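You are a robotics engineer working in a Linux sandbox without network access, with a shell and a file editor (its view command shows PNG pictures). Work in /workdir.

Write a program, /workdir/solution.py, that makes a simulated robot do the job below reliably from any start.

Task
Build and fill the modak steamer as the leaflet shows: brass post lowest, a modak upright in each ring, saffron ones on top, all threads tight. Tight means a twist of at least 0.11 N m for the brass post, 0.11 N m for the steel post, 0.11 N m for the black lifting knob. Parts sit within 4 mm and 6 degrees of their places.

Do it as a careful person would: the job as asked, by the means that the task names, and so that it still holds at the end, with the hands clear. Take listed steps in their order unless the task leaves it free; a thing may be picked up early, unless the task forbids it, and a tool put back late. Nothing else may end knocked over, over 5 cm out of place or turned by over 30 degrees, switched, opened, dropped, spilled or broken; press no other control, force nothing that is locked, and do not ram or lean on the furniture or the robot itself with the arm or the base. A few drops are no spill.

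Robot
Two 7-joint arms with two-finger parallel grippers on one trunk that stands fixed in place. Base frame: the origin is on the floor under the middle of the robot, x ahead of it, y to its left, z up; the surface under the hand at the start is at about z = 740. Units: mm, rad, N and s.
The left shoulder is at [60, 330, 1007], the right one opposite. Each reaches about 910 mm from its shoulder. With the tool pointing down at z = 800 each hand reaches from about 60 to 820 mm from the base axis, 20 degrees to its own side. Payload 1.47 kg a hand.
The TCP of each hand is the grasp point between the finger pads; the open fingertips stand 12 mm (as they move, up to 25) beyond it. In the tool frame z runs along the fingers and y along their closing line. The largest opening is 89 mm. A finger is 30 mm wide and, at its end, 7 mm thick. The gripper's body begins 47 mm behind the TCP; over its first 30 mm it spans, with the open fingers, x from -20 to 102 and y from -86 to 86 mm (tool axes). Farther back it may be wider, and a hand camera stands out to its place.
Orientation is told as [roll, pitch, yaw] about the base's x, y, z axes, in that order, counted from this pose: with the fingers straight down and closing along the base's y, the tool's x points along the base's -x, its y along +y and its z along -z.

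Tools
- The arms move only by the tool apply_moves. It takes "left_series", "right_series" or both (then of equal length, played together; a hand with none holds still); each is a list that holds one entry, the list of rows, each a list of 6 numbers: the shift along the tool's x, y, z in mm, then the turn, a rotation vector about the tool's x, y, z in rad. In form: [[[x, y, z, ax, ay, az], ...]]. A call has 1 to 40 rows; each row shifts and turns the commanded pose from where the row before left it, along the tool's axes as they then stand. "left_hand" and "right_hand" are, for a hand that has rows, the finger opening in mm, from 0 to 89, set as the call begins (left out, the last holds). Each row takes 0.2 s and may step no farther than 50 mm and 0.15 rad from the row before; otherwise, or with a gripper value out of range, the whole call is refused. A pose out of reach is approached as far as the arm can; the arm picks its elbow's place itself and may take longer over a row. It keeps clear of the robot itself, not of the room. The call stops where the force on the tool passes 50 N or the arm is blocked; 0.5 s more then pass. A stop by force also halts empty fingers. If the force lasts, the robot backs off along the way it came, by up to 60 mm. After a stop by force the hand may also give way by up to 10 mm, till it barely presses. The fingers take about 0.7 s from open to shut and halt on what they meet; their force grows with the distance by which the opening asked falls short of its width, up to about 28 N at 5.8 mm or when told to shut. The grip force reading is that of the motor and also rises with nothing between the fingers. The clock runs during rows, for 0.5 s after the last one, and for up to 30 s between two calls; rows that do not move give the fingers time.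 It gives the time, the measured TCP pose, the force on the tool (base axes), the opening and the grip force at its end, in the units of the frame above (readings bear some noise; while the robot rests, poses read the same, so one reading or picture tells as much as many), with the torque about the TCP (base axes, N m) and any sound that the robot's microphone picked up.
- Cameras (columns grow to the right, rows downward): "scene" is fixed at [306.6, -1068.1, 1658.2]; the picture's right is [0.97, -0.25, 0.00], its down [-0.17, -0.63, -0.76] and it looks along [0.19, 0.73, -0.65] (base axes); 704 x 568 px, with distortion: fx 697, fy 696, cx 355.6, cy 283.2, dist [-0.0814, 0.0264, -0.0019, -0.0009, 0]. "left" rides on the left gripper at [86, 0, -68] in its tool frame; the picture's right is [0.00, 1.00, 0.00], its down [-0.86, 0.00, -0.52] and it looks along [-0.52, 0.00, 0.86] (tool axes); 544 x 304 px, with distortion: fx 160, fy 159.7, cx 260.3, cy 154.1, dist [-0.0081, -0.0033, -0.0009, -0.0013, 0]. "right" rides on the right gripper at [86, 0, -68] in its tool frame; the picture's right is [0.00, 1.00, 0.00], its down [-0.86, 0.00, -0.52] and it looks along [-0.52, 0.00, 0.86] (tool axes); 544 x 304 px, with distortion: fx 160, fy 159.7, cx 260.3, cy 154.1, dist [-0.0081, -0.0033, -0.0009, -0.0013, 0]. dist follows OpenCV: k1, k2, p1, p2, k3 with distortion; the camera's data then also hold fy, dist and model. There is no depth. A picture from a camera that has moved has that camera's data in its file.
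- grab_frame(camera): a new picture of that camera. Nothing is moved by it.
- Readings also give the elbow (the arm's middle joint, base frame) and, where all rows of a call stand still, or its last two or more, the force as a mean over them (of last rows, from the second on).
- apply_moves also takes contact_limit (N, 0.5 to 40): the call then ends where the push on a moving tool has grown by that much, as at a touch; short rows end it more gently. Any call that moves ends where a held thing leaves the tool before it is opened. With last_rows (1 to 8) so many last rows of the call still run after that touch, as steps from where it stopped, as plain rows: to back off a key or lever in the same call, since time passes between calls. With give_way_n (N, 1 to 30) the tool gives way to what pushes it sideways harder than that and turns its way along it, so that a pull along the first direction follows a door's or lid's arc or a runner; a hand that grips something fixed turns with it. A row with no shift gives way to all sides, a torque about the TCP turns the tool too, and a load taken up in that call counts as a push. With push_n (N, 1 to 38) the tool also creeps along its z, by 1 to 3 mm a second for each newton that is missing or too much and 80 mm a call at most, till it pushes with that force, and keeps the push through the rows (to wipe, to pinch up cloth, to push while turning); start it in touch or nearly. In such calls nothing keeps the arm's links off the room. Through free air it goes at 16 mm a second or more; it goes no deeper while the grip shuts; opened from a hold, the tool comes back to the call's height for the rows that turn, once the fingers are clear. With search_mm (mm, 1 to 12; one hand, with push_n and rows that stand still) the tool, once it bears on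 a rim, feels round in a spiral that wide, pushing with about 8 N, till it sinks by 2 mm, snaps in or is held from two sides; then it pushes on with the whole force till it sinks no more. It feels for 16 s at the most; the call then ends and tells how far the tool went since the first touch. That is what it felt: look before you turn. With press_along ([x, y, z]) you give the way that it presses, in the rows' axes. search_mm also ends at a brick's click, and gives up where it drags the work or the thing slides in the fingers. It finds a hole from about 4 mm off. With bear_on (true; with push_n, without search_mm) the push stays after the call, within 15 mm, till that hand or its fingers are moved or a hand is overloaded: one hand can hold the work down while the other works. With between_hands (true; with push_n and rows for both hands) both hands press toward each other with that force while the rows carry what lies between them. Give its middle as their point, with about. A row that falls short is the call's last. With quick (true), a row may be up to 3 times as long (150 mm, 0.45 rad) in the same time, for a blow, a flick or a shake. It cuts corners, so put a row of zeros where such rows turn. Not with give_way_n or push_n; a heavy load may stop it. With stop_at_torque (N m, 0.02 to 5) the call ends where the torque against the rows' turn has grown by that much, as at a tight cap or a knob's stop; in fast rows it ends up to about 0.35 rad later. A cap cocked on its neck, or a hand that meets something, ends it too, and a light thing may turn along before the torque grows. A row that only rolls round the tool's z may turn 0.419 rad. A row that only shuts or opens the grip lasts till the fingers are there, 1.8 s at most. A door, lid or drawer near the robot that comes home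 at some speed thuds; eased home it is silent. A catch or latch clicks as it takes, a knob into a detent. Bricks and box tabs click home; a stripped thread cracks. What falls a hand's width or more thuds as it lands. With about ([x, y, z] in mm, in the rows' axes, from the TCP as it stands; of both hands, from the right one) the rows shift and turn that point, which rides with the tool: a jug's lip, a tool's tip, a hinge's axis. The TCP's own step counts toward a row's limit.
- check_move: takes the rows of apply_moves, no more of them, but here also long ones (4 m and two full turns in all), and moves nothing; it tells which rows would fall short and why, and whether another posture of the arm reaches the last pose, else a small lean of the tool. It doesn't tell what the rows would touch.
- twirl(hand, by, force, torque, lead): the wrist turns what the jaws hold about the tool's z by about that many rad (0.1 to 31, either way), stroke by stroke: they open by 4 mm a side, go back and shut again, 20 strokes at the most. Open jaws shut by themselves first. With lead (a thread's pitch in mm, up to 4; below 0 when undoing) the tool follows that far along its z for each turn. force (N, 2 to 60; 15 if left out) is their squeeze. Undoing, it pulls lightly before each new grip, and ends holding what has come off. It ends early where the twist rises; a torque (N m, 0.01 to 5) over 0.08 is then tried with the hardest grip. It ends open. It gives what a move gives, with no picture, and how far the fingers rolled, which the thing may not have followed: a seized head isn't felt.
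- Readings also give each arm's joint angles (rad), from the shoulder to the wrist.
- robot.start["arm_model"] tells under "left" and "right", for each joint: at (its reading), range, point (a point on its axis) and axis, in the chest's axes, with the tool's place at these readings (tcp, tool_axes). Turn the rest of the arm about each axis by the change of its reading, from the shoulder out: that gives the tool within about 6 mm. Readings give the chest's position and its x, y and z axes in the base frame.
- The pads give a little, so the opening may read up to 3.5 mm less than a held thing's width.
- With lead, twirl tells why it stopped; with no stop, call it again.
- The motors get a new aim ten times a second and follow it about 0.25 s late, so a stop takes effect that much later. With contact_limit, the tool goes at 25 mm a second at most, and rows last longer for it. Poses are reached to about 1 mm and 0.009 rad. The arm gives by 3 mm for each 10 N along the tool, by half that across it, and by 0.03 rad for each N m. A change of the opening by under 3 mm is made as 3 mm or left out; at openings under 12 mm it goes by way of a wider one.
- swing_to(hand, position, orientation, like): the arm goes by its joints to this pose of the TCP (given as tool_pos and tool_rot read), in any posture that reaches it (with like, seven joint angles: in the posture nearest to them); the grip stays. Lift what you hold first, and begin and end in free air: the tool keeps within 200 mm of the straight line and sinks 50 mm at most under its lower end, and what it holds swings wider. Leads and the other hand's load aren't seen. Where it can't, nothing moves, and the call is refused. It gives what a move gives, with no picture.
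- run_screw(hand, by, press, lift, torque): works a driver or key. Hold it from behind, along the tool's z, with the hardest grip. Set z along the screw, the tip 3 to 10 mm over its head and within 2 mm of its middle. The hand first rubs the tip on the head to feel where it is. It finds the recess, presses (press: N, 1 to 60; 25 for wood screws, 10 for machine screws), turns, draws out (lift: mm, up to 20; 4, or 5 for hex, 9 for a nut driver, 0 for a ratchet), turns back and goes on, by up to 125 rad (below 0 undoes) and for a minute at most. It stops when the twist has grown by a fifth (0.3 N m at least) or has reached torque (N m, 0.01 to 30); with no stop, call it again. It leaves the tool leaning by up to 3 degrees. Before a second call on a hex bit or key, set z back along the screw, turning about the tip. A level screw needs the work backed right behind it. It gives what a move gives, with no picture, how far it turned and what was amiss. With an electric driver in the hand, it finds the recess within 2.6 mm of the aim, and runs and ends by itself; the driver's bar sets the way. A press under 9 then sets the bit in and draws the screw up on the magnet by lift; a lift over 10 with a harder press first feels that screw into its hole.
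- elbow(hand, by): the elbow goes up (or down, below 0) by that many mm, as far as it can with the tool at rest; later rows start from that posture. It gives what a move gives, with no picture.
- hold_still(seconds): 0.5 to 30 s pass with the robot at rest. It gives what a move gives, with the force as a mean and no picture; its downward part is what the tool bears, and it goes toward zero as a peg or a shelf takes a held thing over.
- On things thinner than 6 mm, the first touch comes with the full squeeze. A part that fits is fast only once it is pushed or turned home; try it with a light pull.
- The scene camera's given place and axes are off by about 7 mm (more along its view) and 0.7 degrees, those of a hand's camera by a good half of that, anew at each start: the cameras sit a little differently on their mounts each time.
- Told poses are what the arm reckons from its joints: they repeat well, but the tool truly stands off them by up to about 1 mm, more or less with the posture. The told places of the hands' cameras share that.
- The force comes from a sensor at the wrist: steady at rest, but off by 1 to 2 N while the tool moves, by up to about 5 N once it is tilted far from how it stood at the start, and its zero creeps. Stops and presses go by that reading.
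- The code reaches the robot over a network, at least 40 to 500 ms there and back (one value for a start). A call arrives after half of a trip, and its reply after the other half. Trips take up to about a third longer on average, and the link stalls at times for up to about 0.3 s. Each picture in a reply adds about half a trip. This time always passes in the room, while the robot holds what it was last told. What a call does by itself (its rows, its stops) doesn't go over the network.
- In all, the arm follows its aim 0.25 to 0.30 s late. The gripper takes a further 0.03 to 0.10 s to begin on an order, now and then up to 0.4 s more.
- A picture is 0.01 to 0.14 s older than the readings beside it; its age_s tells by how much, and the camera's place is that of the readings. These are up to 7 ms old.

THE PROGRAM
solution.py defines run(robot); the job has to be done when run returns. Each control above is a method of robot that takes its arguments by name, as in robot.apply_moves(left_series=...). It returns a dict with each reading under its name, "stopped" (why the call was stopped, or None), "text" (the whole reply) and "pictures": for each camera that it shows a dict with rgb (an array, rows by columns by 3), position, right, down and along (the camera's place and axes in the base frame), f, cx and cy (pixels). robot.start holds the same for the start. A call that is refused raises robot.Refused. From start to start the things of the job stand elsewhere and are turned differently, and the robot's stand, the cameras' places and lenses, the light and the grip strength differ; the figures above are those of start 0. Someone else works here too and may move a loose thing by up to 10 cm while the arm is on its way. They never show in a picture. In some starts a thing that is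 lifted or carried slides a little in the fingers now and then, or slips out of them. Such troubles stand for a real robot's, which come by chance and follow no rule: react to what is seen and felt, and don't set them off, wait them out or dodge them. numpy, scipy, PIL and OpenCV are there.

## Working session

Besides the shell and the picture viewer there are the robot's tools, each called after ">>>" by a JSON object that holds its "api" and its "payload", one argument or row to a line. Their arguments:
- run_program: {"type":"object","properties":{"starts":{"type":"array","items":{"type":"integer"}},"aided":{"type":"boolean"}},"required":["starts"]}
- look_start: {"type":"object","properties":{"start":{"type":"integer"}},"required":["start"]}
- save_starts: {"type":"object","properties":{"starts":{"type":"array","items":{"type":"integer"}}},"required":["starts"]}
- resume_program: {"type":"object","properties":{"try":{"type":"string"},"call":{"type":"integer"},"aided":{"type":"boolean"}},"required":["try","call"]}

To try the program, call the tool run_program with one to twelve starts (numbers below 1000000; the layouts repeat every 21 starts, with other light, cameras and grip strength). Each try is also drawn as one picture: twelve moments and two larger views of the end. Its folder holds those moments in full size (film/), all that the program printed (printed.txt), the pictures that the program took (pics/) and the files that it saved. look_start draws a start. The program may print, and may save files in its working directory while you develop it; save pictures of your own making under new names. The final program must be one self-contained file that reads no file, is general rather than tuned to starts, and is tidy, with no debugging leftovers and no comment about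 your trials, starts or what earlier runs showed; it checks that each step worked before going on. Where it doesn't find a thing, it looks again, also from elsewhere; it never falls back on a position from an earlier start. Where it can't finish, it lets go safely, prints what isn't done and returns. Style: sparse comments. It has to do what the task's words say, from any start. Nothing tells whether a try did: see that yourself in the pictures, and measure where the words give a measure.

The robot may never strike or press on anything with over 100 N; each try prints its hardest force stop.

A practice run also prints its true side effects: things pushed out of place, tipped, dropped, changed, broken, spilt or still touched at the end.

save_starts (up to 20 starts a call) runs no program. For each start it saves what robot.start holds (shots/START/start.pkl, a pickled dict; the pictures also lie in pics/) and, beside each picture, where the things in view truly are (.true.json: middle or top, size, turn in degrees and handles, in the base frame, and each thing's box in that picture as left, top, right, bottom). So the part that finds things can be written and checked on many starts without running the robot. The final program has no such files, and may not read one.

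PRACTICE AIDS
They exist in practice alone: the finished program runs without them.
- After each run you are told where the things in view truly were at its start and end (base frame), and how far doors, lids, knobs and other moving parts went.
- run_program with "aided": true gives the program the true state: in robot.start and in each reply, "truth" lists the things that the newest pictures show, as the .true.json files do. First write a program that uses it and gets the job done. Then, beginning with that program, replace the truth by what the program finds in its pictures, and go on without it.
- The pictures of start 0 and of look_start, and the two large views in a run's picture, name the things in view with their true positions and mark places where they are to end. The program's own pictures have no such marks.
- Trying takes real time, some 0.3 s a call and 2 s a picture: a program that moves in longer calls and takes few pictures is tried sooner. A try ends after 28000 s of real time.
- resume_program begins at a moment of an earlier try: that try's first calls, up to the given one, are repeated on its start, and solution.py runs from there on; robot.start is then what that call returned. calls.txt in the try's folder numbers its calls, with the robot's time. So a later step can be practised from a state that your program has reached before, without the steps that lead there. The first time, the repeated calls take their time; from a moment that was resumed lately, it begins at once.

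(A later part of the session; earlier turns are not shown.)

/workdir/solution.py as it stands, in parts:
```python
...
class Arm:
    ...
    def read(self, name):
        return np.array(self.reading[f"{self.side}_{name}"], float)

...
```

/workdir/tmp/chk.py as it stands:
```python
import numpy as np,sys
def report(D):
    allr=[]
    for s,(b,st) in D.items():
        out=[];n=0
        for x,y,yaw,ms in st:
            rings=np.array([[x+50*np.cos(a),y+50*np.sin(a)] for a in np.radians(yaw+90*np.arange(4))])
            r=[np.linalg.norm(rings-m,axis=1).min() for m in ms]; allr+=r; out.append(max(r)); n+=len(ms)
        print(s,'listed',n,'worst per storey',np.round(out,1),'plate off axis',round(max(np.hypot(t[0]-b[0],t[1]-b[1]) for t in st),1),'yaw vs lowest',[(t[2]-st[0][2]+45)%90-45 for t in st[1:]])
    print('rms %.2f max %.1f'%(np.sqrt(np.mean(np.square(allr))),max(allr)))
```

>>> {"api": "run_program", "payload": {
  "starts": [97,98,99,100,101,102,103,104,105,106]
}}

```text
start 97: the program ran to its end; ended at 1658 s after 816 calls; force stops 0; side effects: none; picture: runs/055_start97/film.png
truly, at the start (base frame, mm): steamer base middle [590.0, 137.0, 763.0], turned -2.0 degrees; steamer plate middle [481.0, 381.0, 747.0], turned 136.0 degrees; white modak middle [731.0, -94.0, 761.0], turned 29.0 degrees; white modak middle [501.0, 6.0, 761.0], turned 108.0 degrees; white modak middle [361.0, 8.0, 761.0], turned -96.0 degrees; white modak middle [455.0, -202.0, 761.0], turned -46.0 degrees; steamer plate middle [537.0, 616.0, 747.0], turned 94.0 degrees; white modak middle [762.0, 230.0, 761.0], turned 79.0 degrees; white modak middle [398.0, -285.0, 761.0], turned 148.0 degrees; white modak middle [572.0, -164.0, 761.0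], turned 7.0 degrees; white modak middle [779.0, -219.0, 761.0], turned -31.0 degrees; steamer plate middle [748.0, 398.0, 747.0], turned 107.0 degrees; saffron modak middle [435.0, 212.0, 761.0], turned 135.0 degrees; saffron modak middle [568.0, -25.0, 761.0], turned -169.0 degrees; saffron modak middle [812.0, 90.0, 761.0], turned -146.0 degrees; saffron modak middle [743.0, -8.0, 761.0], turned 91.0 degrees
truly, at the end (base frame, mm): steamer base middle [591.0, 136.0, 763.0], turned -3.0 degrees; steamer plate middle [591.0, 136.0, 779.0], turned 88.0 degrees; white modak middle [594.0, 186.0, 857.0], turned 98.0 degrees; white modak middle [589.0, 86.0, 796.0], turned 49.0 degrees; white modak middle [541.0, 138.0, 796.0], turned -51.0 degrees; white modak middle [591.0, 185.0, 796.0], turned -83.0 degrees; steamer plate middle [591.0, 136.0, 840.0], turned -3.0 degrees; white modak middle [589.0, 85.0, 857.0], turned 5.0 degrees; white modak middle [642.0, 135.0, 796.0], turned -152.0 degrees; white modak middle [643.0, 133.0, 857.0], turned 49.0 degrees; white modak middle [543.0, 139.0, 857.0], turned -47.0 degrees; steamer plate middle [591.0, 136.0, 901.0], turned -5.0 degrees; saffron modak middle [641.0, 132.0, 918.0], turned 119.0 degrees; saffron modak middle [596.0, 184.0, 918.0], turned 141.0 degrees; saffron modak middle [541.0, 142.0, 918.0], turned -139.0 degrees; saffron modak middle [587.0, 85.0, 918.0], turned 151.0 degrees
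brass post: stopped in row 9 (left hand): the held thing left the tool; the commanded pose is now the measured one
brass post: stopped in row 22 (left hand): the held thing left the tool; the commanded pose is now the measured one
white modak: stopped in row 4 (right hand): the held thing left the tool; the commanded pose is now the measured one
the steamer is built and filled

start 98: the program ran to its end; ended at 1827 s after 816 calls; force stops 0; side effects: none; picture: runs/055_start98/film.png
truly, at the start (base frame, mm): steamer base middle [620.0, 150.0, 763.0], turned -90.0 degrees; steamer plate middle [538.0, 335.0, 747.0], turned -96.0 degrees; white modak middle [662.0, -154.0, 761.0], turned 9.0 degrees; white modak middle [792.0, 105.0, 761.0], turned 161.0 degrees; white modak middle [489.0, 168.0, 761.0], turned 13.0 degrees; white modak middle [538.0, -6.0, 761.0], turned -111.0 degrees; steamer plate middle [609.0, 540.0, 747.0], turned -72.0 degrees; white modak middle [820.0, -4.0, 761.0], turned 89.0 degrees; white modak middle [716.0, -245.0, 761.0], turned 26.0 degrees; white modak middle [404.0, 116.0, 761.0], turned -130.0 degrees; white modak middle [496.0, -143.0, 761.0], turned 50.0 degrees; steamer plate middle [782.0, 400.0, 747.0], turned -56.0 degrees; saffron modak middle [466.0, -53.0, 761.0], turned 38.0 degrees; saffron modak middle [732.0, -129.0, 761.0], turned -101.0 degrees; saffron modak middle [647.0, -241.0, 761.0], turned 173.0 degrees; saffron modak middle [337.0, -113.0, 761.0], turned -146.0 degrees
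truly, at the end (base frame, mm): steamer base middle [627.0, 147.0, 763.0], turned -95.0 degrees; steamer plate middle [627.0, 147.0, 779.0], turned 175.0 degrees; white modak middle [623.0, 97.0, 857.0], turned 90.0 degrees; white modak middle [676.0, 142.0, 857.0], turned 141.0 degrees; white modak middle [678.0, 141.0, 796.0], turned 29.0 degrees; white modak middle [625.0, 97.0, 796.0], turned -170.0 degrees; steamer plate middle [627.0, 146.0, 840.0], turned 174.0 degrees; white modak middle [577.0, 152.0, 857.0], turned 61.0 degrees; white modak middle [634.0, 196.0, 857.0], turned 143.0 degrees; white modak middle [578.0, 151.0, 796.0], turned 92.0 degrees; steamer plate middle [628.0, 147.0, 901.0], turned 173.0 degrees; saffron modak middle [637.0, 197.0, 918.0], turned -17.0 degrees; saffron modak middle [578.0, 154.0, 918.0], turned -112.0 degrees; saffron modak middle [622.0, 99.0, 918.0], turned -114.0 degrees; saffron modak middle [678.0, 142.0, 918.0], turned -96.0 degrees; brass post middle [627.0, 147.0, 811.0], turned -152.0 degrees
plate: a modak does not stand in the middle of its ring
saffron modak: stopped in row 9 (right hand): the held thing left the tool; the commanded pose is now the measured one
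saffron modak: found no clear way
the steamer is built and filled

start 99: the program ran to its end; ended at 1609 s after 747 calls; force stops 0; side effects: none; picture: runs/055_start99/film.png
truly, at the start (base frame, mm): steamer base middle [620.0, 150.0, 763.0], turned -90.0 degrees; steamer plate middle [504.0, 367.0, 747.0], turned -76.0 degrees; white modak middle [657.0, -179.0, 761.0], turned -6.0 degrees; white modak middle [404.0, 136.0, 761.0], turned -138.0 degrees; white modak middle [469.0, 45.0, 761.0], turned 56.0 degrees; white modak middle [472.0, -280.0, 761.0], turned 153.0 degrees; steamer plate middle [539.0, 639.0, 747.0], turned -57.0 degrees; white modak middle [454.0, -36.0, 761.0], turned 75.0 degrees; white modak middle [774.0, -208.0, 761.0], turned 153.0 degrees; white modak middle [630.0, 27.0, 761.0], turned 79.0 degrees; white modak middle [697.0, -42.0, 761.0], turned -37.0 degrees; steamer plate middle [795.0, 396.0, 747.0], turned -88.0 degrees; saffron modak middle [548.0, -51.0, 761.0], turned 104.0 degrees; saffron modak middle [496.0, -129.0, 761.0], turned -58.0 degrees; saffron modak middle [557.0, 26.0, 761.0], turned 81.0 degrees; saffron modak middle [563.0, -250.0, 761.0], turned 84.0 degrees
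truly, at the end (base frame, mm): steamer base middle [625.0, 150.0, 763.0], turned -94.0 degrees; steamer plate middle [624.0, 150.0, 779.0], turned -93.0 degrees; white modak middle [629.0, 202.0, 857.0], turned -58.0 degrees; white modak middle [675.0, 146.0, 796.0], turned -108.0 degrees; white modak middle [575.0, 153.0, 796.0], turned 96.0 degrees; steamer plate middle [625.0, 150.0, 840.0], turned 177.0 degrees; white modak middle [676.0, 148.0, 857.0], turned 115.0 degrees; white modak middle [576.0, 151.0, 857.0], turned 141.0 degrees; white modak middle [623.0, 100.0, 796.0], turned 53.0 degrees; white modak middle [624.0, 100.0, 857.0], turned -100.0 degrees; steamer plate middle [625.0, 151.0, 901.0], turned 177.0 degrees; saffron modak middle [576.0, 152.0, 918.0], turned 139.0 degrees; saffron modak middle [676.0, 148.0, 918.0], turned -15.0 degrees; saffron modak middle [624.0, 99.0, 918.0], turned 160.0 degrees; saffron modak middle [628.0, 201.0, 918.0], turned 51.0 degrees; brass post middle [625.0, 150.0, 811.0], turned -149.0 degrees
white modak: stopped in row 4 (left hand): the held thing left the tool; the commanded pose is now the measured one
white modak: the white modak slipped out
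the steamer is built and filled

start 100: the program ran to its end; ended at 1956 s after 740 calls; force stops 0; side effects: none; picture: runs/055_start100/film.png
truly, at the start (base frame, mm): steamer base middle [588.0, 80.0, 763.0], turned 110.0 degrees; steamer plate middle [505.0, 311.0, 747.0], turned -53.0 degrees; white modak middle [372.0, -47.0, 761.0], turned 108.0 degrees; white modak middle [749.0, 142.0, 761.0], turned -93.0 degrees; white modak middle [573.0, -189.0, 761.0], turned -155.0 degrees; white modak middle [750.0, 23.0, 761.0], turned -134.0 degrees; steamer plate middle [639.0, 578.0, 747.0], turned -15.0 degrees; white modak middle [800.0, -57.0, 761.0], turned -78.0 degrees; white modak middle [718.0, -330.0, 761.0], turned 157.0 degrees; white modak middle [484.0, -99.0, 761.0], turned 13.0 degrees; white modak middle [736.0, -152.0, 761.0], turned -118.0 degrees; steamer plate middle [745.0, 359.0, 747.0], turned -15.0 degrees; saffron modak middle [390.0, 111.0, 761.0], turned 48.0 degrees; saffron modak middle [460.0, -207.0, 761.0], turned -153.0 degrees; saffron modak middle [352.0, -203.0, 761.0], turned -42.0 degrees; saffron modak middle [650.0, -161.0, 761.0], turned -162.0 degrees
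truly, at the end (base frame, mm): steamer base middle [589.0, 80.0, 763.0], turned 112.0 degrees; steamer plate middle [589.0, 80.0, 779.0], turned -89.0 degrees; white modak middle [640.0, 82.0, 796.0], turned 160.0 degrees; white modak middle [639.0, 89.0, 857.0], turned -66.0 degrees; white modak middle [599.0, 31.0, 857.0], turned 173.0 degrees; steamer plate middle [589.0, 80.0, 840.0], turned -80.0 degrees; white modak middle [541.0, 71.0, 857.0], turned -79.0 degrees; white modak middle [540.0, 80.0, 796.0], turned 158.0 degrees; white modak middle [589.0, 30.0, 796.0], turned -31.0 degrees; white modak middle [580.0, 130.0, 857.0], turned -34.0 degrees; steamer plate middle [589.0, 80.0, 901.0], turned -77.0 degrees; saffron modak middle [599.0, 32.0, 918.0], turned 4.0 degrees; saffron modak middle [578.0, 129.0, 918.0], turned -177.0 degrees; saffron modak middle [638.0, 92.0, 918.0], turned 18.0 degrees; saffron modak middle [541.0, 69.0, 918.0], turned -163.0 degrees; brass post middle [589.0, 80.0, 811.0], turned -16.0 degrees
steel post: stopped in row 8 (left hand): the held thing left the tool; the commanded pose is now the measured one
white modak: a modak does not stand in the middle of its ring
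the steamer is built and filled

start 101: the program ran to its end; ended at 1642 s after 788 calls; force stops 0; side effects: none; picture: runs/055_start101/film.png
truly, at the start (base frame, mm): steamer base middle [680.0, 34.0, 763.0], turned -87.0 degrees; steamer plate middle [458.0, 168.0, 747.0], turned -141.0 degrees; white modak middle [646.0, -186.0, 761.0], turned 158.0 degrees; white modak middle [820.0, -116.0, 761.0], turned 91.0 degrees; white modak middle [518.0, -163.0, 761.0], turned -172.0 degrees; white modak middle [729.0, -99.0, 761.0], turned -12.0 degrees; steamer plate middle [581.0, 401.0, 747.0], turned -117.0 degrees; white modak middle [444.0, -34.0, 761.0], turned -87.0 degrees; white modak middle [571.0, -241.0, 761.0], turned 19.0 degrees; white modak middle [427.0, -143.0, 761.0], turned -15.0 degrees; white modak middle [388.0, -216.0, 761.0], turned -127.0 degrees; steamer plate middle [816.0, 298.0, 747.0], turned -90.0 degrees; saffron modak middle [548.0, -54.0, 761.0], turned -142.0 degrees; saffron modak middle [593.0, -313.0, 761.0], turned -29.0 degrees; saffron modak middle [783.0, -267.0, 761.0], turned 88.0 degrees; saffron modak middle [693.0, -440.0, 761.0], turned -107.0 degrees
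truly, at the end (base frame, mm): steamer base middle [681.0, 32.0, 763.0], turned -84.0 degrees; steamer plate middle [681.0, 32.0, 779.0], turned -89.0 degrees; white modak middle [631.0, 31.0, 796.0], turned 96.0 degrees; white modak middle [633.0, 22.0, 857.0], turned 87.0 degrees; white modak middle [691.0, -17.0, 857.0], turned 154.0 degrees; white modak middle [681.0, -17.0, 796.0], turned 30.0 degrees; steamer plate middle [681.0, 33.0, 840.0], turned -78.0 degrees; white modak middle [731.0, 44.0, 857.0], turned -33.0 degrees; white modak middle [672.0, 82.0, 857.0], turned -11.0 degrees; white modak middle [680.0, 82.0, 796.0], turned -51.0 degrees; white modak middle [732.0, 33.0, 796.0], turned -66.0 degrees; steamer plate middle [681.0, 33.0, 901.0], turned -81.0 degrees; saffron modak middle [689.0, -17.0, 918.0], turned 67.0 degrees; saffron modak middle [730.0, 41.0, 918.0], turned -66.0 degrees; saffron modak middle [633.0, 25.0, 918.0], turned 92.0 degrees; saffron modak middle [674.0, 83.0, 918.0], turned -38.0 degrees
brass post: stopped in row 5 (left hand): the held thing left the tool; the commanded pose is now the measured one
white modak: stopped in row 4 (left hand): the held thing left the tool; the commanded pose is now the measured one
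saffron modak: found no clear way
the steamer is built and filled

start 102: the program ran to its end; ended at 1563 s after 717 calls; force stops 0; side effects: none; picture: runs/055_start102/film.png
truly, at the start (base frame, mm): steamer base middle [614.0, 25.0, 763.0], turned -83.0 degrees; steamer plate middle [541.0, 252.0, 747.0], turned -114.0 degrees; white modak middle [678.0, -294.0, 761.0], turned -108.0 degrees; white modak middle [537.0, -290.0, 761.0], turned 8.0 degrees; white modak middle [607.0, -321.0, 761.0], turned -162.0 degrees; white modak middle [805.0, -184.0, 761.0], turned 1.0 degrees; steamer plate middle [635.0, 551.0, 747.0], turned 60.0 degrees; white modak middle [384.0, -85.0, 761.0], turned 21.0 degrees; white modak middle [872.0, -348.0, 761.0], turned -179.0 degrees; white modak middle [764.0, -301.0, 761.0], turned 91.0 degrees; white modak middle [773.0, -54.0, 761.0], turned -80.0 degrees; steamer plate middle [798.0, 303.0, 747.0], turned -71.0 degrees; saffron modak middle [478.0, -37.0, 761.0], turned 11.0 degrees; saffron modak middle [472.0, -191.0, 761.0], turned -64.0 degrees; saffron modak middle [611.0, -163.0, 761.0], turned -12.0 degrees; saffron modak middle [693.0, -205.0, 761.0], turned 104.0 degrees
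truly, at the end (base frame, mm): steamer base middle [622.0, 23.0, 763.0], turned -90.0 degrees; steamer plate middle [622.0, 23.0, 779.0], turned 173.0 degrees; white modak middle [573.0, 30.0, 796.0], turned -115.0 degrees; white modak middle [630.0, 71.0, 796.0], turned 87.0 degrees; white modak middle [617.0, -29.0, 796.0], turned -81.0 degrees; white modak middle [618.0, 72.0, 857.0], turned 84.0 degrees; steamer plate middle [622.0, 22.0, 840.0], turned 5.0 degrees; white modak middle [673.0, 15.0, 796.0], turned -22.0 degrees; white modak middle [572.0, 18.0, 857.0], turned -172.0 degrees; white modak middle [627.0, -28.0, 857.0], turned -177.0 degrees; white modak middle [671.0, 26.0, 857.0], turned -86.0 degrees; steamer plate middle [622.0, 22.0, 901.0], turned -165.0 degrees; saffron modak middle [634.0, -26.0, 918.0], turned 51.0 degrees; saffron modak middle [670.0, 34.0, 918.0], turned 2.0 degrees; saffron modak middle [574.0, 10.0, 918.0], turned -14.0 degrees; saffron modak middle [609.0, 72.0, 918.0], turned -147.0 degrees
saffron modak: a modak does not stand in the middle of its ring
the steamer is built and filled

start 103: the program ran to its end; ended at 1866 s after 800 calls; force stops 0; side effects: none; picture: runs/055_start103/film.png
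truly, at the start (base frame, mm): steamer base middle [602.0, 44.0, 763.0], turned -88.0 degrees; steamer plate middle [451.0, 255.0, 747.0], turned 14.0 degrees; white modak middle [825.0, -215.0, 761.0], turned 110.0 degrees; white modak middle [767.0, -300.0, 761.0], turned 142.0 degrees; white modak middle [542.0, -123.0, 761.0], turned 85.0 degrees; white modak middle [682.0, -394.0, 761.0], turned 12.0 degrees; steamer plate middle [656.0, 531.0, 747.0], turned 151.0 degrees; white modak middle [747.0, -59.0, 761.0], turned 24.0 degrees; white modak middle [583.0, -220.0, 761.0], turned -105.0 degrees; white modak middle [682.0, -211.0, 761.0], turned 169.0 degrees; white modak middle [597.0, -350.0, 761.0], turned 179.0 degrees; steamer plate middle [774.0, 264.0, 747.0], turned -83.0 degrees; saffron modak middle [468.0, -117.0, 761.0], turned -86.0 degrees; saffron modak middle [504.0, -383.0, 761.0], turned -172.0 degrees; saffron modak middle [475.0, -245.0, 761.0], turned -2.0 degrees; saffron modak middle [750.0, -158.0, 761.0], turned 168.0 degrees
truly, at the end (base frame, mm): steamer base middle [600.0, 37.0, 763.0], turned -97.0 degrees; steamer plate middle [599.0, 37.0, 779.0], turned -9.0 degrees; white modak middle [551.0, 37.0, 857.0], turned 100.0 degrees; white modak middle [648.0, 29.0, 796.0], turned 120.0 degrees; white modak middle [550.0, 43.0, 796.0], turned 9.0 degrees; steamer plate middle [599.0, 37.0, 840.0], turned 87.0 degrees; white modak middle [650.0, 34.0, 857.0], turned 11.0 degrees; white modak middle [597.0, -13.0, 857.0], turned -114.0 degrees; white modak middle [592.0, -14.0, 796.0], turned -97.0 degrees; steamer plate middle [599.0, 37.0, 901.0], turned 159.0 degrees; saffron modak middle [582.0, -10.0, 918.0], turned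 -43.0 degrees; saffron modak middle [617.0, 85.0, 918.0], turned -95.0 degrees; saffron modak middle [646.0, 19.0, 918.0], turned 31.0 degrees; saffron modak middle [553.0, 53.0, 918.0], turned 134.0 degrees; steel post middle [600.0, 37.0, 872.0], turned -98.0 degrees; black lifting knob middle [600.0, 37.0, 929.0], turned -72.0 degrees
white modak: a modak does not stand in the middle of its ring
the steamer is built and filled

start 104: the program ran to its end; ended at 1674 s after 719 calls; force stops 0; side effects: none; picture: runs/055_start104/film.png
truly, at the start (base frame, mm): steamer base middle [620.0, -50.0, 763.0], turned -90.0 degrees; steamer plate middle [486.0, 165.0, 747.0], turned -118.0 degrees; white modak middle [488.0, -87.0, 761.0], turned 151.0 degrees; white modak middle [458.0, -238.0, 761.0], turned -32.0 degrees; white modak middle [726.0, -507.0, 761.0], turned 6.0 degrees; white modak middle [699.0, -226.0, 761.0], turned -60.0 degrees; steamer plate middle [635.0, 403.0, 747.0], turned 174.0 degrees; white modak middle [553.0, -177.0, 761.0], turned -13.0 degrees; white modak middle [678.0, -362.0, 761.0], turned 102.0 degrees; white modak middle [393.0, -468.0, 761.0], turned -71.0 degrees; white modak middle [758.0, 5.0, 761.0], turned 89.0 degrees; steamer plate middle [814.0, 183.0, 747.0], turned -19.0 degrees; saffron modak middle [545.0, -535.0, 761.0], turned -74.0 degrees; saffron modak middle [572.0, -312.0, 761.0], turned 155.0 degrees; saffron modak middle [510.0, -413.0, 761.0], turned 39.0 degrees; saffron modak middle [497.0, -309.0, 761.0], turned -118.0 degrees
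truly, at the end (base frame, mm): steamer base middle [619.0, -52.0, 763.0], turned -92.0 degrees; steamer plate middle [620.0, -52.0, 779.0], turned -92.0 degrees; white modak middle [572.0, -51.0, 796.0], turned -47.0 degrees; white modak middle [570.0, -52.0, 857.0], turned 20.0 degrees; white modak middle [618.0, -102.0, 857.0], turned 19.0 degrees; steamer plate middle [619.0, -52.0, 840.0], turned 179.0 degrees; white modak middle [618.0, -101.0, 796.0], turned 58.0 degrees; white modak middle [670.0, -53.0, 796.0], turned -51.0 degrees; white modak middle [669.0, -52.0, 857.0], turned 56.0 degrees; steamer plate middle [620.0, -52.0, 901.0], turned -90.0 degrees; saffron modak middle [570.0, -53.0, 918.0], turned -51.0 degrees; saffron modak middle [620.0, -2.0, 918.0], turned -117.0 degrees; saffron modak middle [619.0, -101.0, 918.0], turned 139.0 degrees; saffron modak middle [671.0, -53.0, 918.0], turned -120.0 degrees; brass post middle [619.0, -52.0, 811.0], turned 128.0 degrees; steel post middle [619.0, -52.0, 872.0], turned -35.0 degrees
the steamer is built and filled

start 105: the program ran to its end; ended at 1577 s after 767 calls; force stops 0; side effects: none; picture: runs/055_start105/film.png
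truly, at the start (base frame, mm): steamer base middle [620.0, -50.0, 763.0], turned -90.0 degrees; steamer plate middle [507.0, 173.0, 747.0], turned -123.0 degrees; white modak middle [519.0, -171.0, 761.0], turned -167.0 degrees; white modak middle [734.0, -297.0, 761.0], turned -178.0 degrees; white modak middle [564.0, -367.0, 761.0], turned 107.0 degrees; white modak middle [611.0, -184.0, 761.0], turned 165.0 degrees; steamer plate middle [696.0, 435.0, 747.0], turned -34.0 degrees; white modak middle [745.0, -29.0, 761.0], turned 79.0 degrees; white modak middle [509.0, -440.0, 761.0], turned -174.0 degrees; white modak middle [812.0, -293.0, 761.0], turned -104.0 degrees; white modak middle [781.0, -218.0, 761.0], turned 0.0 degrees; steamer plate middle [760.0, 190.0, 747.0], turned -65.0 degrees; saffron modak middle [455.0, -246.0, 761.0], turned 47.0 degrees; saffron modak middle [420.0, -364.0, 761.0], turned -63.0 degrees; saffron modak middle [689.0, -449.0, 761.0], turned -5.0 degrees; saffron modak middle [449.0, -12.0, 761.0], turned -53.0 degrees
truly, at the end (base frame, mm): steamer base middle [626.0, -47.0, 763.0], turned -94.0 degrees; steamer plate middle [626.0, -46.0, 779.0], turned -94.0 degrees; white modak middle [577.0, -42.0, 796.0], turned 169.0 degrees; white modak middle [624.0, -97.0, 857.0], turned -95.0 degrees; white modak middle [678.0, -51.0, 857.0], turned 107.0 degrees; white modak middle [624.0, -95.0, 796.0], turned -154.0 degrees; steamer plate middle [627.0, -47.0, 840.0], turned -4.0 degrees; white modak middle [677.0, -50.0, 796.0], turned 52.0 degrees; white modak middle [576.0, -44.0, 857.0], turned 0.0 degrees; steamer plate middle [627.0, -47.0, 901.0], turned -95.0 degrees; saffron modak middle [632.0, 3.0, 918.0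], turned 121.0 degrees; saffron modak middle [677.0, -50.0, 918.0], turned -62.0 degrees; saffron modak middle [577.0, -42.0, 918.0], turned 1.0 degrees; saffron modak middle [624.0, -96.0, 918.0], turned -8.0 degrees; brass post middle [626.0, -47.0, 811.0], turned 118.0 degrees; steel post middle [626.0, -47.0, 872.0], turned -76.0 degrees
brass post: stopped in row 5 (right hand): the held thing left the tool; the commanded pose is now the measured one
the steamer is built and filled

start 106: the program ran to its end; ended at 1991 s after 911 calls; force stops 0; side effects: none; picture: runs/055_start106/film.png
truly, at the start (base frame, mm): steamer base middle [698.0, 94.0, 763.0], turned 0.0 degrees; steamer plate middle [546.0, 318.0, 747.0], turned -99.0 degrees; white modak middle [562.0, -24.0, 761.0], turned -97.0 degrees; white modak middle [766.0, -76.0, 761.0], turned 136.0 degrees; white modak middle [654.0, -138.0, 761.0], turned 47.0 degrees; white modak middle [836.0, -202.0, 761.0], turned -142.0 degrees; steamer plate middle [732.0, 579.0, 747.0], turned 7.0 degrees; white modak middle [870.0, -48.0, 761.0], turned 87.0 degrees; white modak middle [758.0, -249.0, 761.0], turned -163.0 degrees; white modak middle [712.0, -355.0, 761.0], turned -103.0 degrees; white modak middle [632.0, -354.0, 761.0], turned -115.0 degrees; steamer plate middle [803.0, 340.0, 747.0], turned -49.0 degrees; saffron modak middle [498.0, 89.0, 761.0], turned -129.0 degrees; saffron modak middle [560.0, -233.0, 761.0], turned 109.0 degrees; saffron modak middle [472.0, -88.0, 761.0], turned -98.0 degrees; saffron modak middle [467.0, -233.0, 761.0], turned -77.0 degrees
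truly, at the end (base frame, mm): steamer base middle [702.0, 94.0, 763.0], turned -2.0 degrees; steamer plate middle [702.0, 93.0, 779.0], turned -93.0 degrees; white modak middle [706.0, 143.0, 796.0], turned -145.0 degrees; white modak middle [700.0, 42.0, 796.0], turned -157.0 degrees; white modak middle [652.0, 97.0, 796.0], turned 26.0 degrees; white modak middle [696.0, 145.0, 857.0], turned 109.0 degrees; steamer plate middle [702.0, 94.0, 840.0], turned -83.0 degrees; white modak middle [652.0, 88.0, 857.0], turned 59.0 degrees; white modak middle [709.0, 44.0, 857.0], turned -82.0 degrees; white modak middle [753.0, 100.0, 857.0], turned 149.0 degrees; white modak middle [752.0, 91.0, 796.0], turned -157.0 degrees; steamer plate middle [702.0, 94.0, 901.0], turned -73.0 degrees; saffron modak middle [688.0, 142.0, 918.0], turned -174.0 degrees; saffron modak middle [654.0, 78.0, 918.0], turned 175.0 degrees; saffron modak middle [716.0, 46.0, 918.0], turned -126.0 degrees; saffron modak middle [750.0, 107.0, 918.0], turned -6.0 degrees
white modak: stopped in row 5 (right hand): the held thing left the tool; the commanded pose is now the measured one
white modak: the white modak slipped out
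the steamer is built and filled
```

```bash
cd /workdir && md5sum solution.py runs/055_start106/solution.py && python3 - <<'EOF'
exec(open('/workdir/tmp/chk.py').read())
report({
97:((591,136),[(591,136,88,[(589,86),(541,138),(591,185),(642,135)]),(591,136,-3,[(594,186),(589,85),(643,133),(543,139)]),(591,136,-5,[(641,132),(596,184),(541,142),(587,85)])]),
98:((627,147),[(627,147,175,[(678,141),(625,97),(578,151)]),(627,146,174,[(623,97),(676,142),(577,152),(634,196)]),(628,147,173,[(637,197),(578,154),(622,99),(678,142)])]),
99:((625,150),[(624,150,-93,[(675,146),(575,153),(623,100)]),(625,150,177,[(629,202),(676,148),(576,151),(624,100)]),(625,151,177,[(576,152),(676,148),(624,99),(628,201)])]),
100:((589,80),[(589,80,-89,[(640,82),(540,80),(589,30)]),(589,80,-80,[(639,89),(599,31),(541,71),(580,130)]),(589,80,-77,[(599,32),(578,129),(638,92),(541,69)])]),
101:((681,32),[(681,32,-89,[(631,31),(681,-17),(680,82),(732,33)]),(681,33,-78,[(633,22),(691,-17),(731,44),(672,82)]),(681,33,-81,[(689,-17),(730,41),(633,25),(674,83)])]),
102:((622,23),[(622,23,173,[(573,30),(630,71),(617,-29),(673,15)]),(622,22,5,[(618,72),(572,18),(627,-28),(671,26)]),(622,22,-165,[(634,-26),(670,34),(574,10),(609,72)])]),
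103:((600,37),[(599,37,-9,[(648,29),(550,43),(592,-14)]),(599,37,87,[(551,37),(650,34),(597,-13)]),(599,37,159,[(582,-10),(617,85),(646,19),(553,53)])]),
104:((619,-52),[(620,-52,-92,[(572,-51),(618,-101),(670,-53)]),(619,-52,179,[(570,-52),(618,-102),(669,-52)]),(620,-52,-90,[(570,-53),(620,-2),(619,-101),(671,-53)])]),
105:((626,-47),[(626,-46,-94,[(577,-42),(624,-95),(677,-50)]),(627,-47,-4,[(624,-97),(678,-51),(576,-44)]),(627,-47,-95,[(632,3),(677,-50),(577,-42),(624,-96)])]),
106:((702,94),[(702,93,-93,[(706,143),(700,42),(652,97),(752,91)]),(702,94,-83,[(696,145),(652,88),(709,44),(753,100)]),(702,94,-73,[(688,142),(654,78),(716,46),(750,107)])])})
from PIL import Image, ImageDraw
import glob
S=list(range(97,107)); M=Image.new('RGB',(380*5,2*600))
for i,s in enumerate(S):
    im=Image.open(sorted(glob.glob(f'/workdir/runs/055_start{s}/film/11_*.png'))[0]).convert('RGB'); w,h=im.size
    im=im.crop((w//2-250,0,w//2+250,h)).resize((380,304),Image.LANCZOS)
    last=sorted(glob.glob(f'/workdir/runs/055_start{s}/pics/*.png'),key=lambda f:int(f.split('/')[-1].split('_')[0]))[-1]
    hand=Image.open(last).convert('RGB').crop((100,0,420,250)).resize((380,296),Image.LANCZOS)
    ImageDraw.Draw(im).text((4,4),str(s),fill=(255,255,0))
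    M.paste(im,(380*(i%5),600*(i//5))); M.paste(hand,(380*(i%5),600*(i//5)+304))
M.save('/workdir/tmp/end55.png')
EOF
```

```text
ae860d9c19104ecb9079b900ee7d2b21  solution.py
ae860d9c19104ecb9079b900ee7d2b21  runs/055_start106/solution.py
97 listed 12 worst per storey [2.  2.1 1.9] plate off axis 0.0 yaw vs lowest [-1, -3]
98 listed 11 worst per storey [2.4 1.8 2.9] plate off axis 1.0 yaw vs lowest [-1, -2]
99 listed 11 worst per storey [1.7 2.5 2.6] plate off axis 1.0 yaw vs lowest [0, 0]
100 listed 11 worst per storey [1.5 1.3 1.4] plate off axis 0.0 yaw vs lowest [9, 12]
101 listed 12 worst per storey [1.3 1.4 1.4] plate off axis 1.0 yaw vs lowest [11, 8]
102 listed 12 worst per storey [2.6 0.9 1.7] plate off axis 1.0 yaw vs lowest [12, 22]
103 listed 10 worst per storey [1.9 3.3 2. ] plate off axis 1.0 yaw vs lowest [6, -12]
104 listed 10 worst per storey [2.1 1.3 1.4] plate off axis 1.0 yaw vs lowest [1, 2]
105 listed 10 worst per storey [1.7 1.2 1.6] plate off axis 1.0 yaw vs lowest [0, -1]
106 listed 12 worst per storey [1.4 1.4 1.6] plate off axis 1.0 yaw vs lowest [10, 20]
rms 1.38 max 3.3
```

View /workdir/tmp/end55.png

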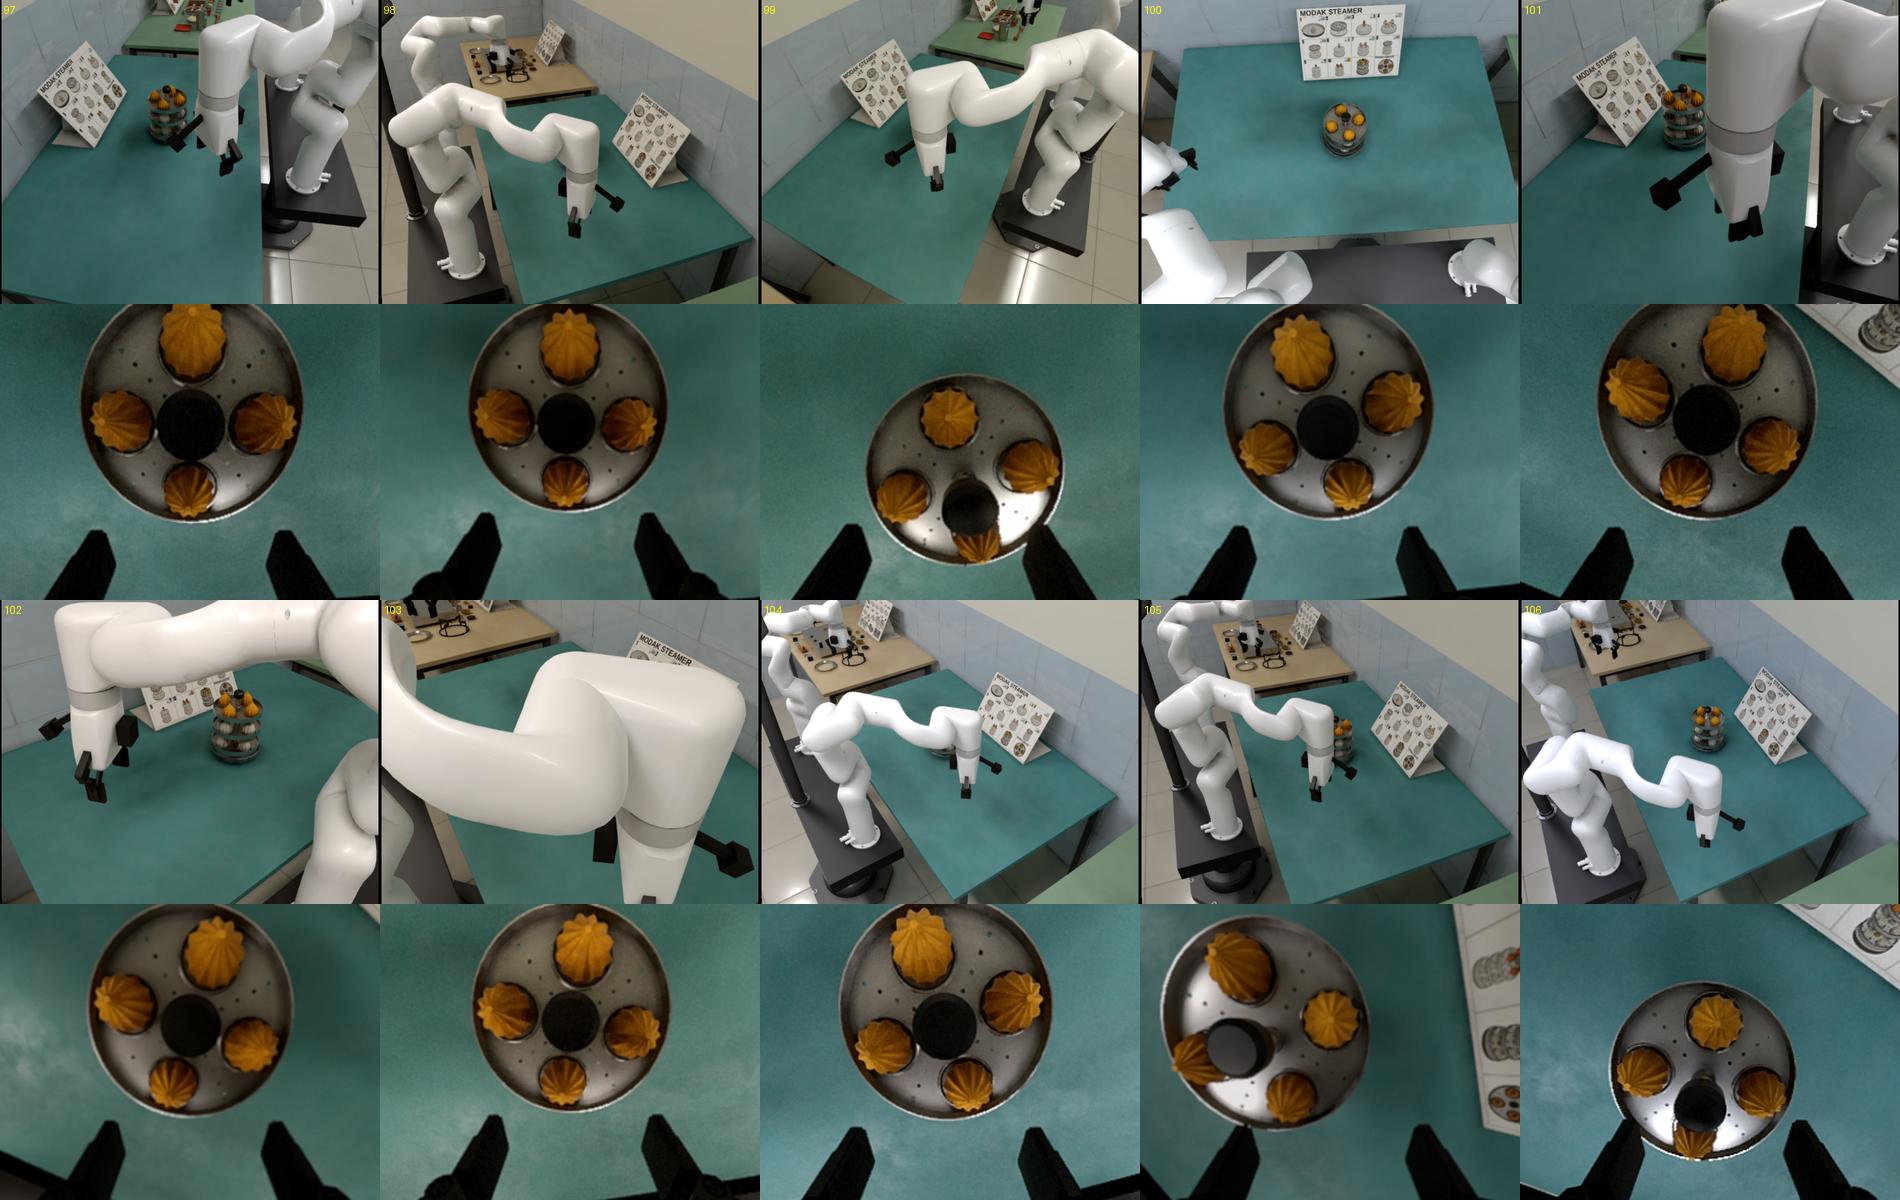

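```bash
cd /workdir && md5sum solution.py && wc -l solution.py && ls && ls start0/pics && ls src
```

```text
ae860d9c19104ecb9079b900ee7d2b21  solution.py
2001 solution.py
__pycache__
build.sh
dev
pics
runs
shots
solution.py
src
src_024
src_027
src_031
src_033
src_042
src_046
src_053
src_055
src_final
start0
tmp
000_left.json
000_left.png
000_right.json
000_right.png
000_scene.json
000_scene.png
a_geometry.py
b_vision.py
b_world.py
b_xholds.py
c_arm.py
d_scene.py
d_screw.py
e_job.py
```

View /workdir/start0/pics/000_scene.png

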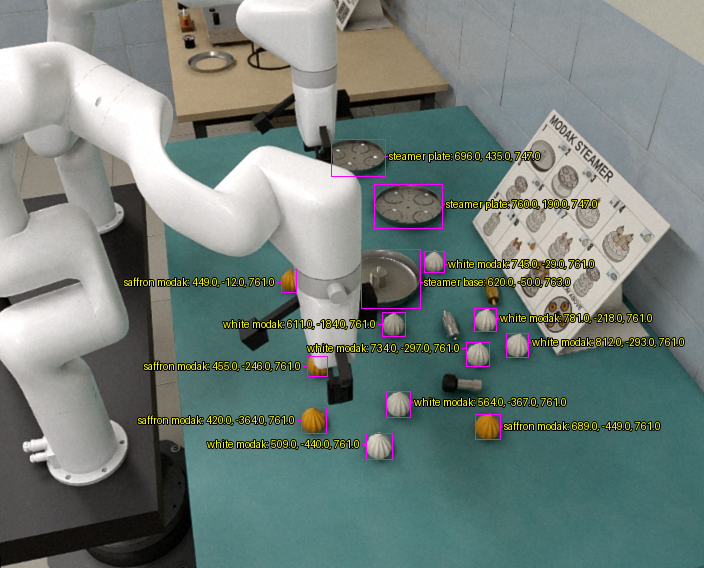

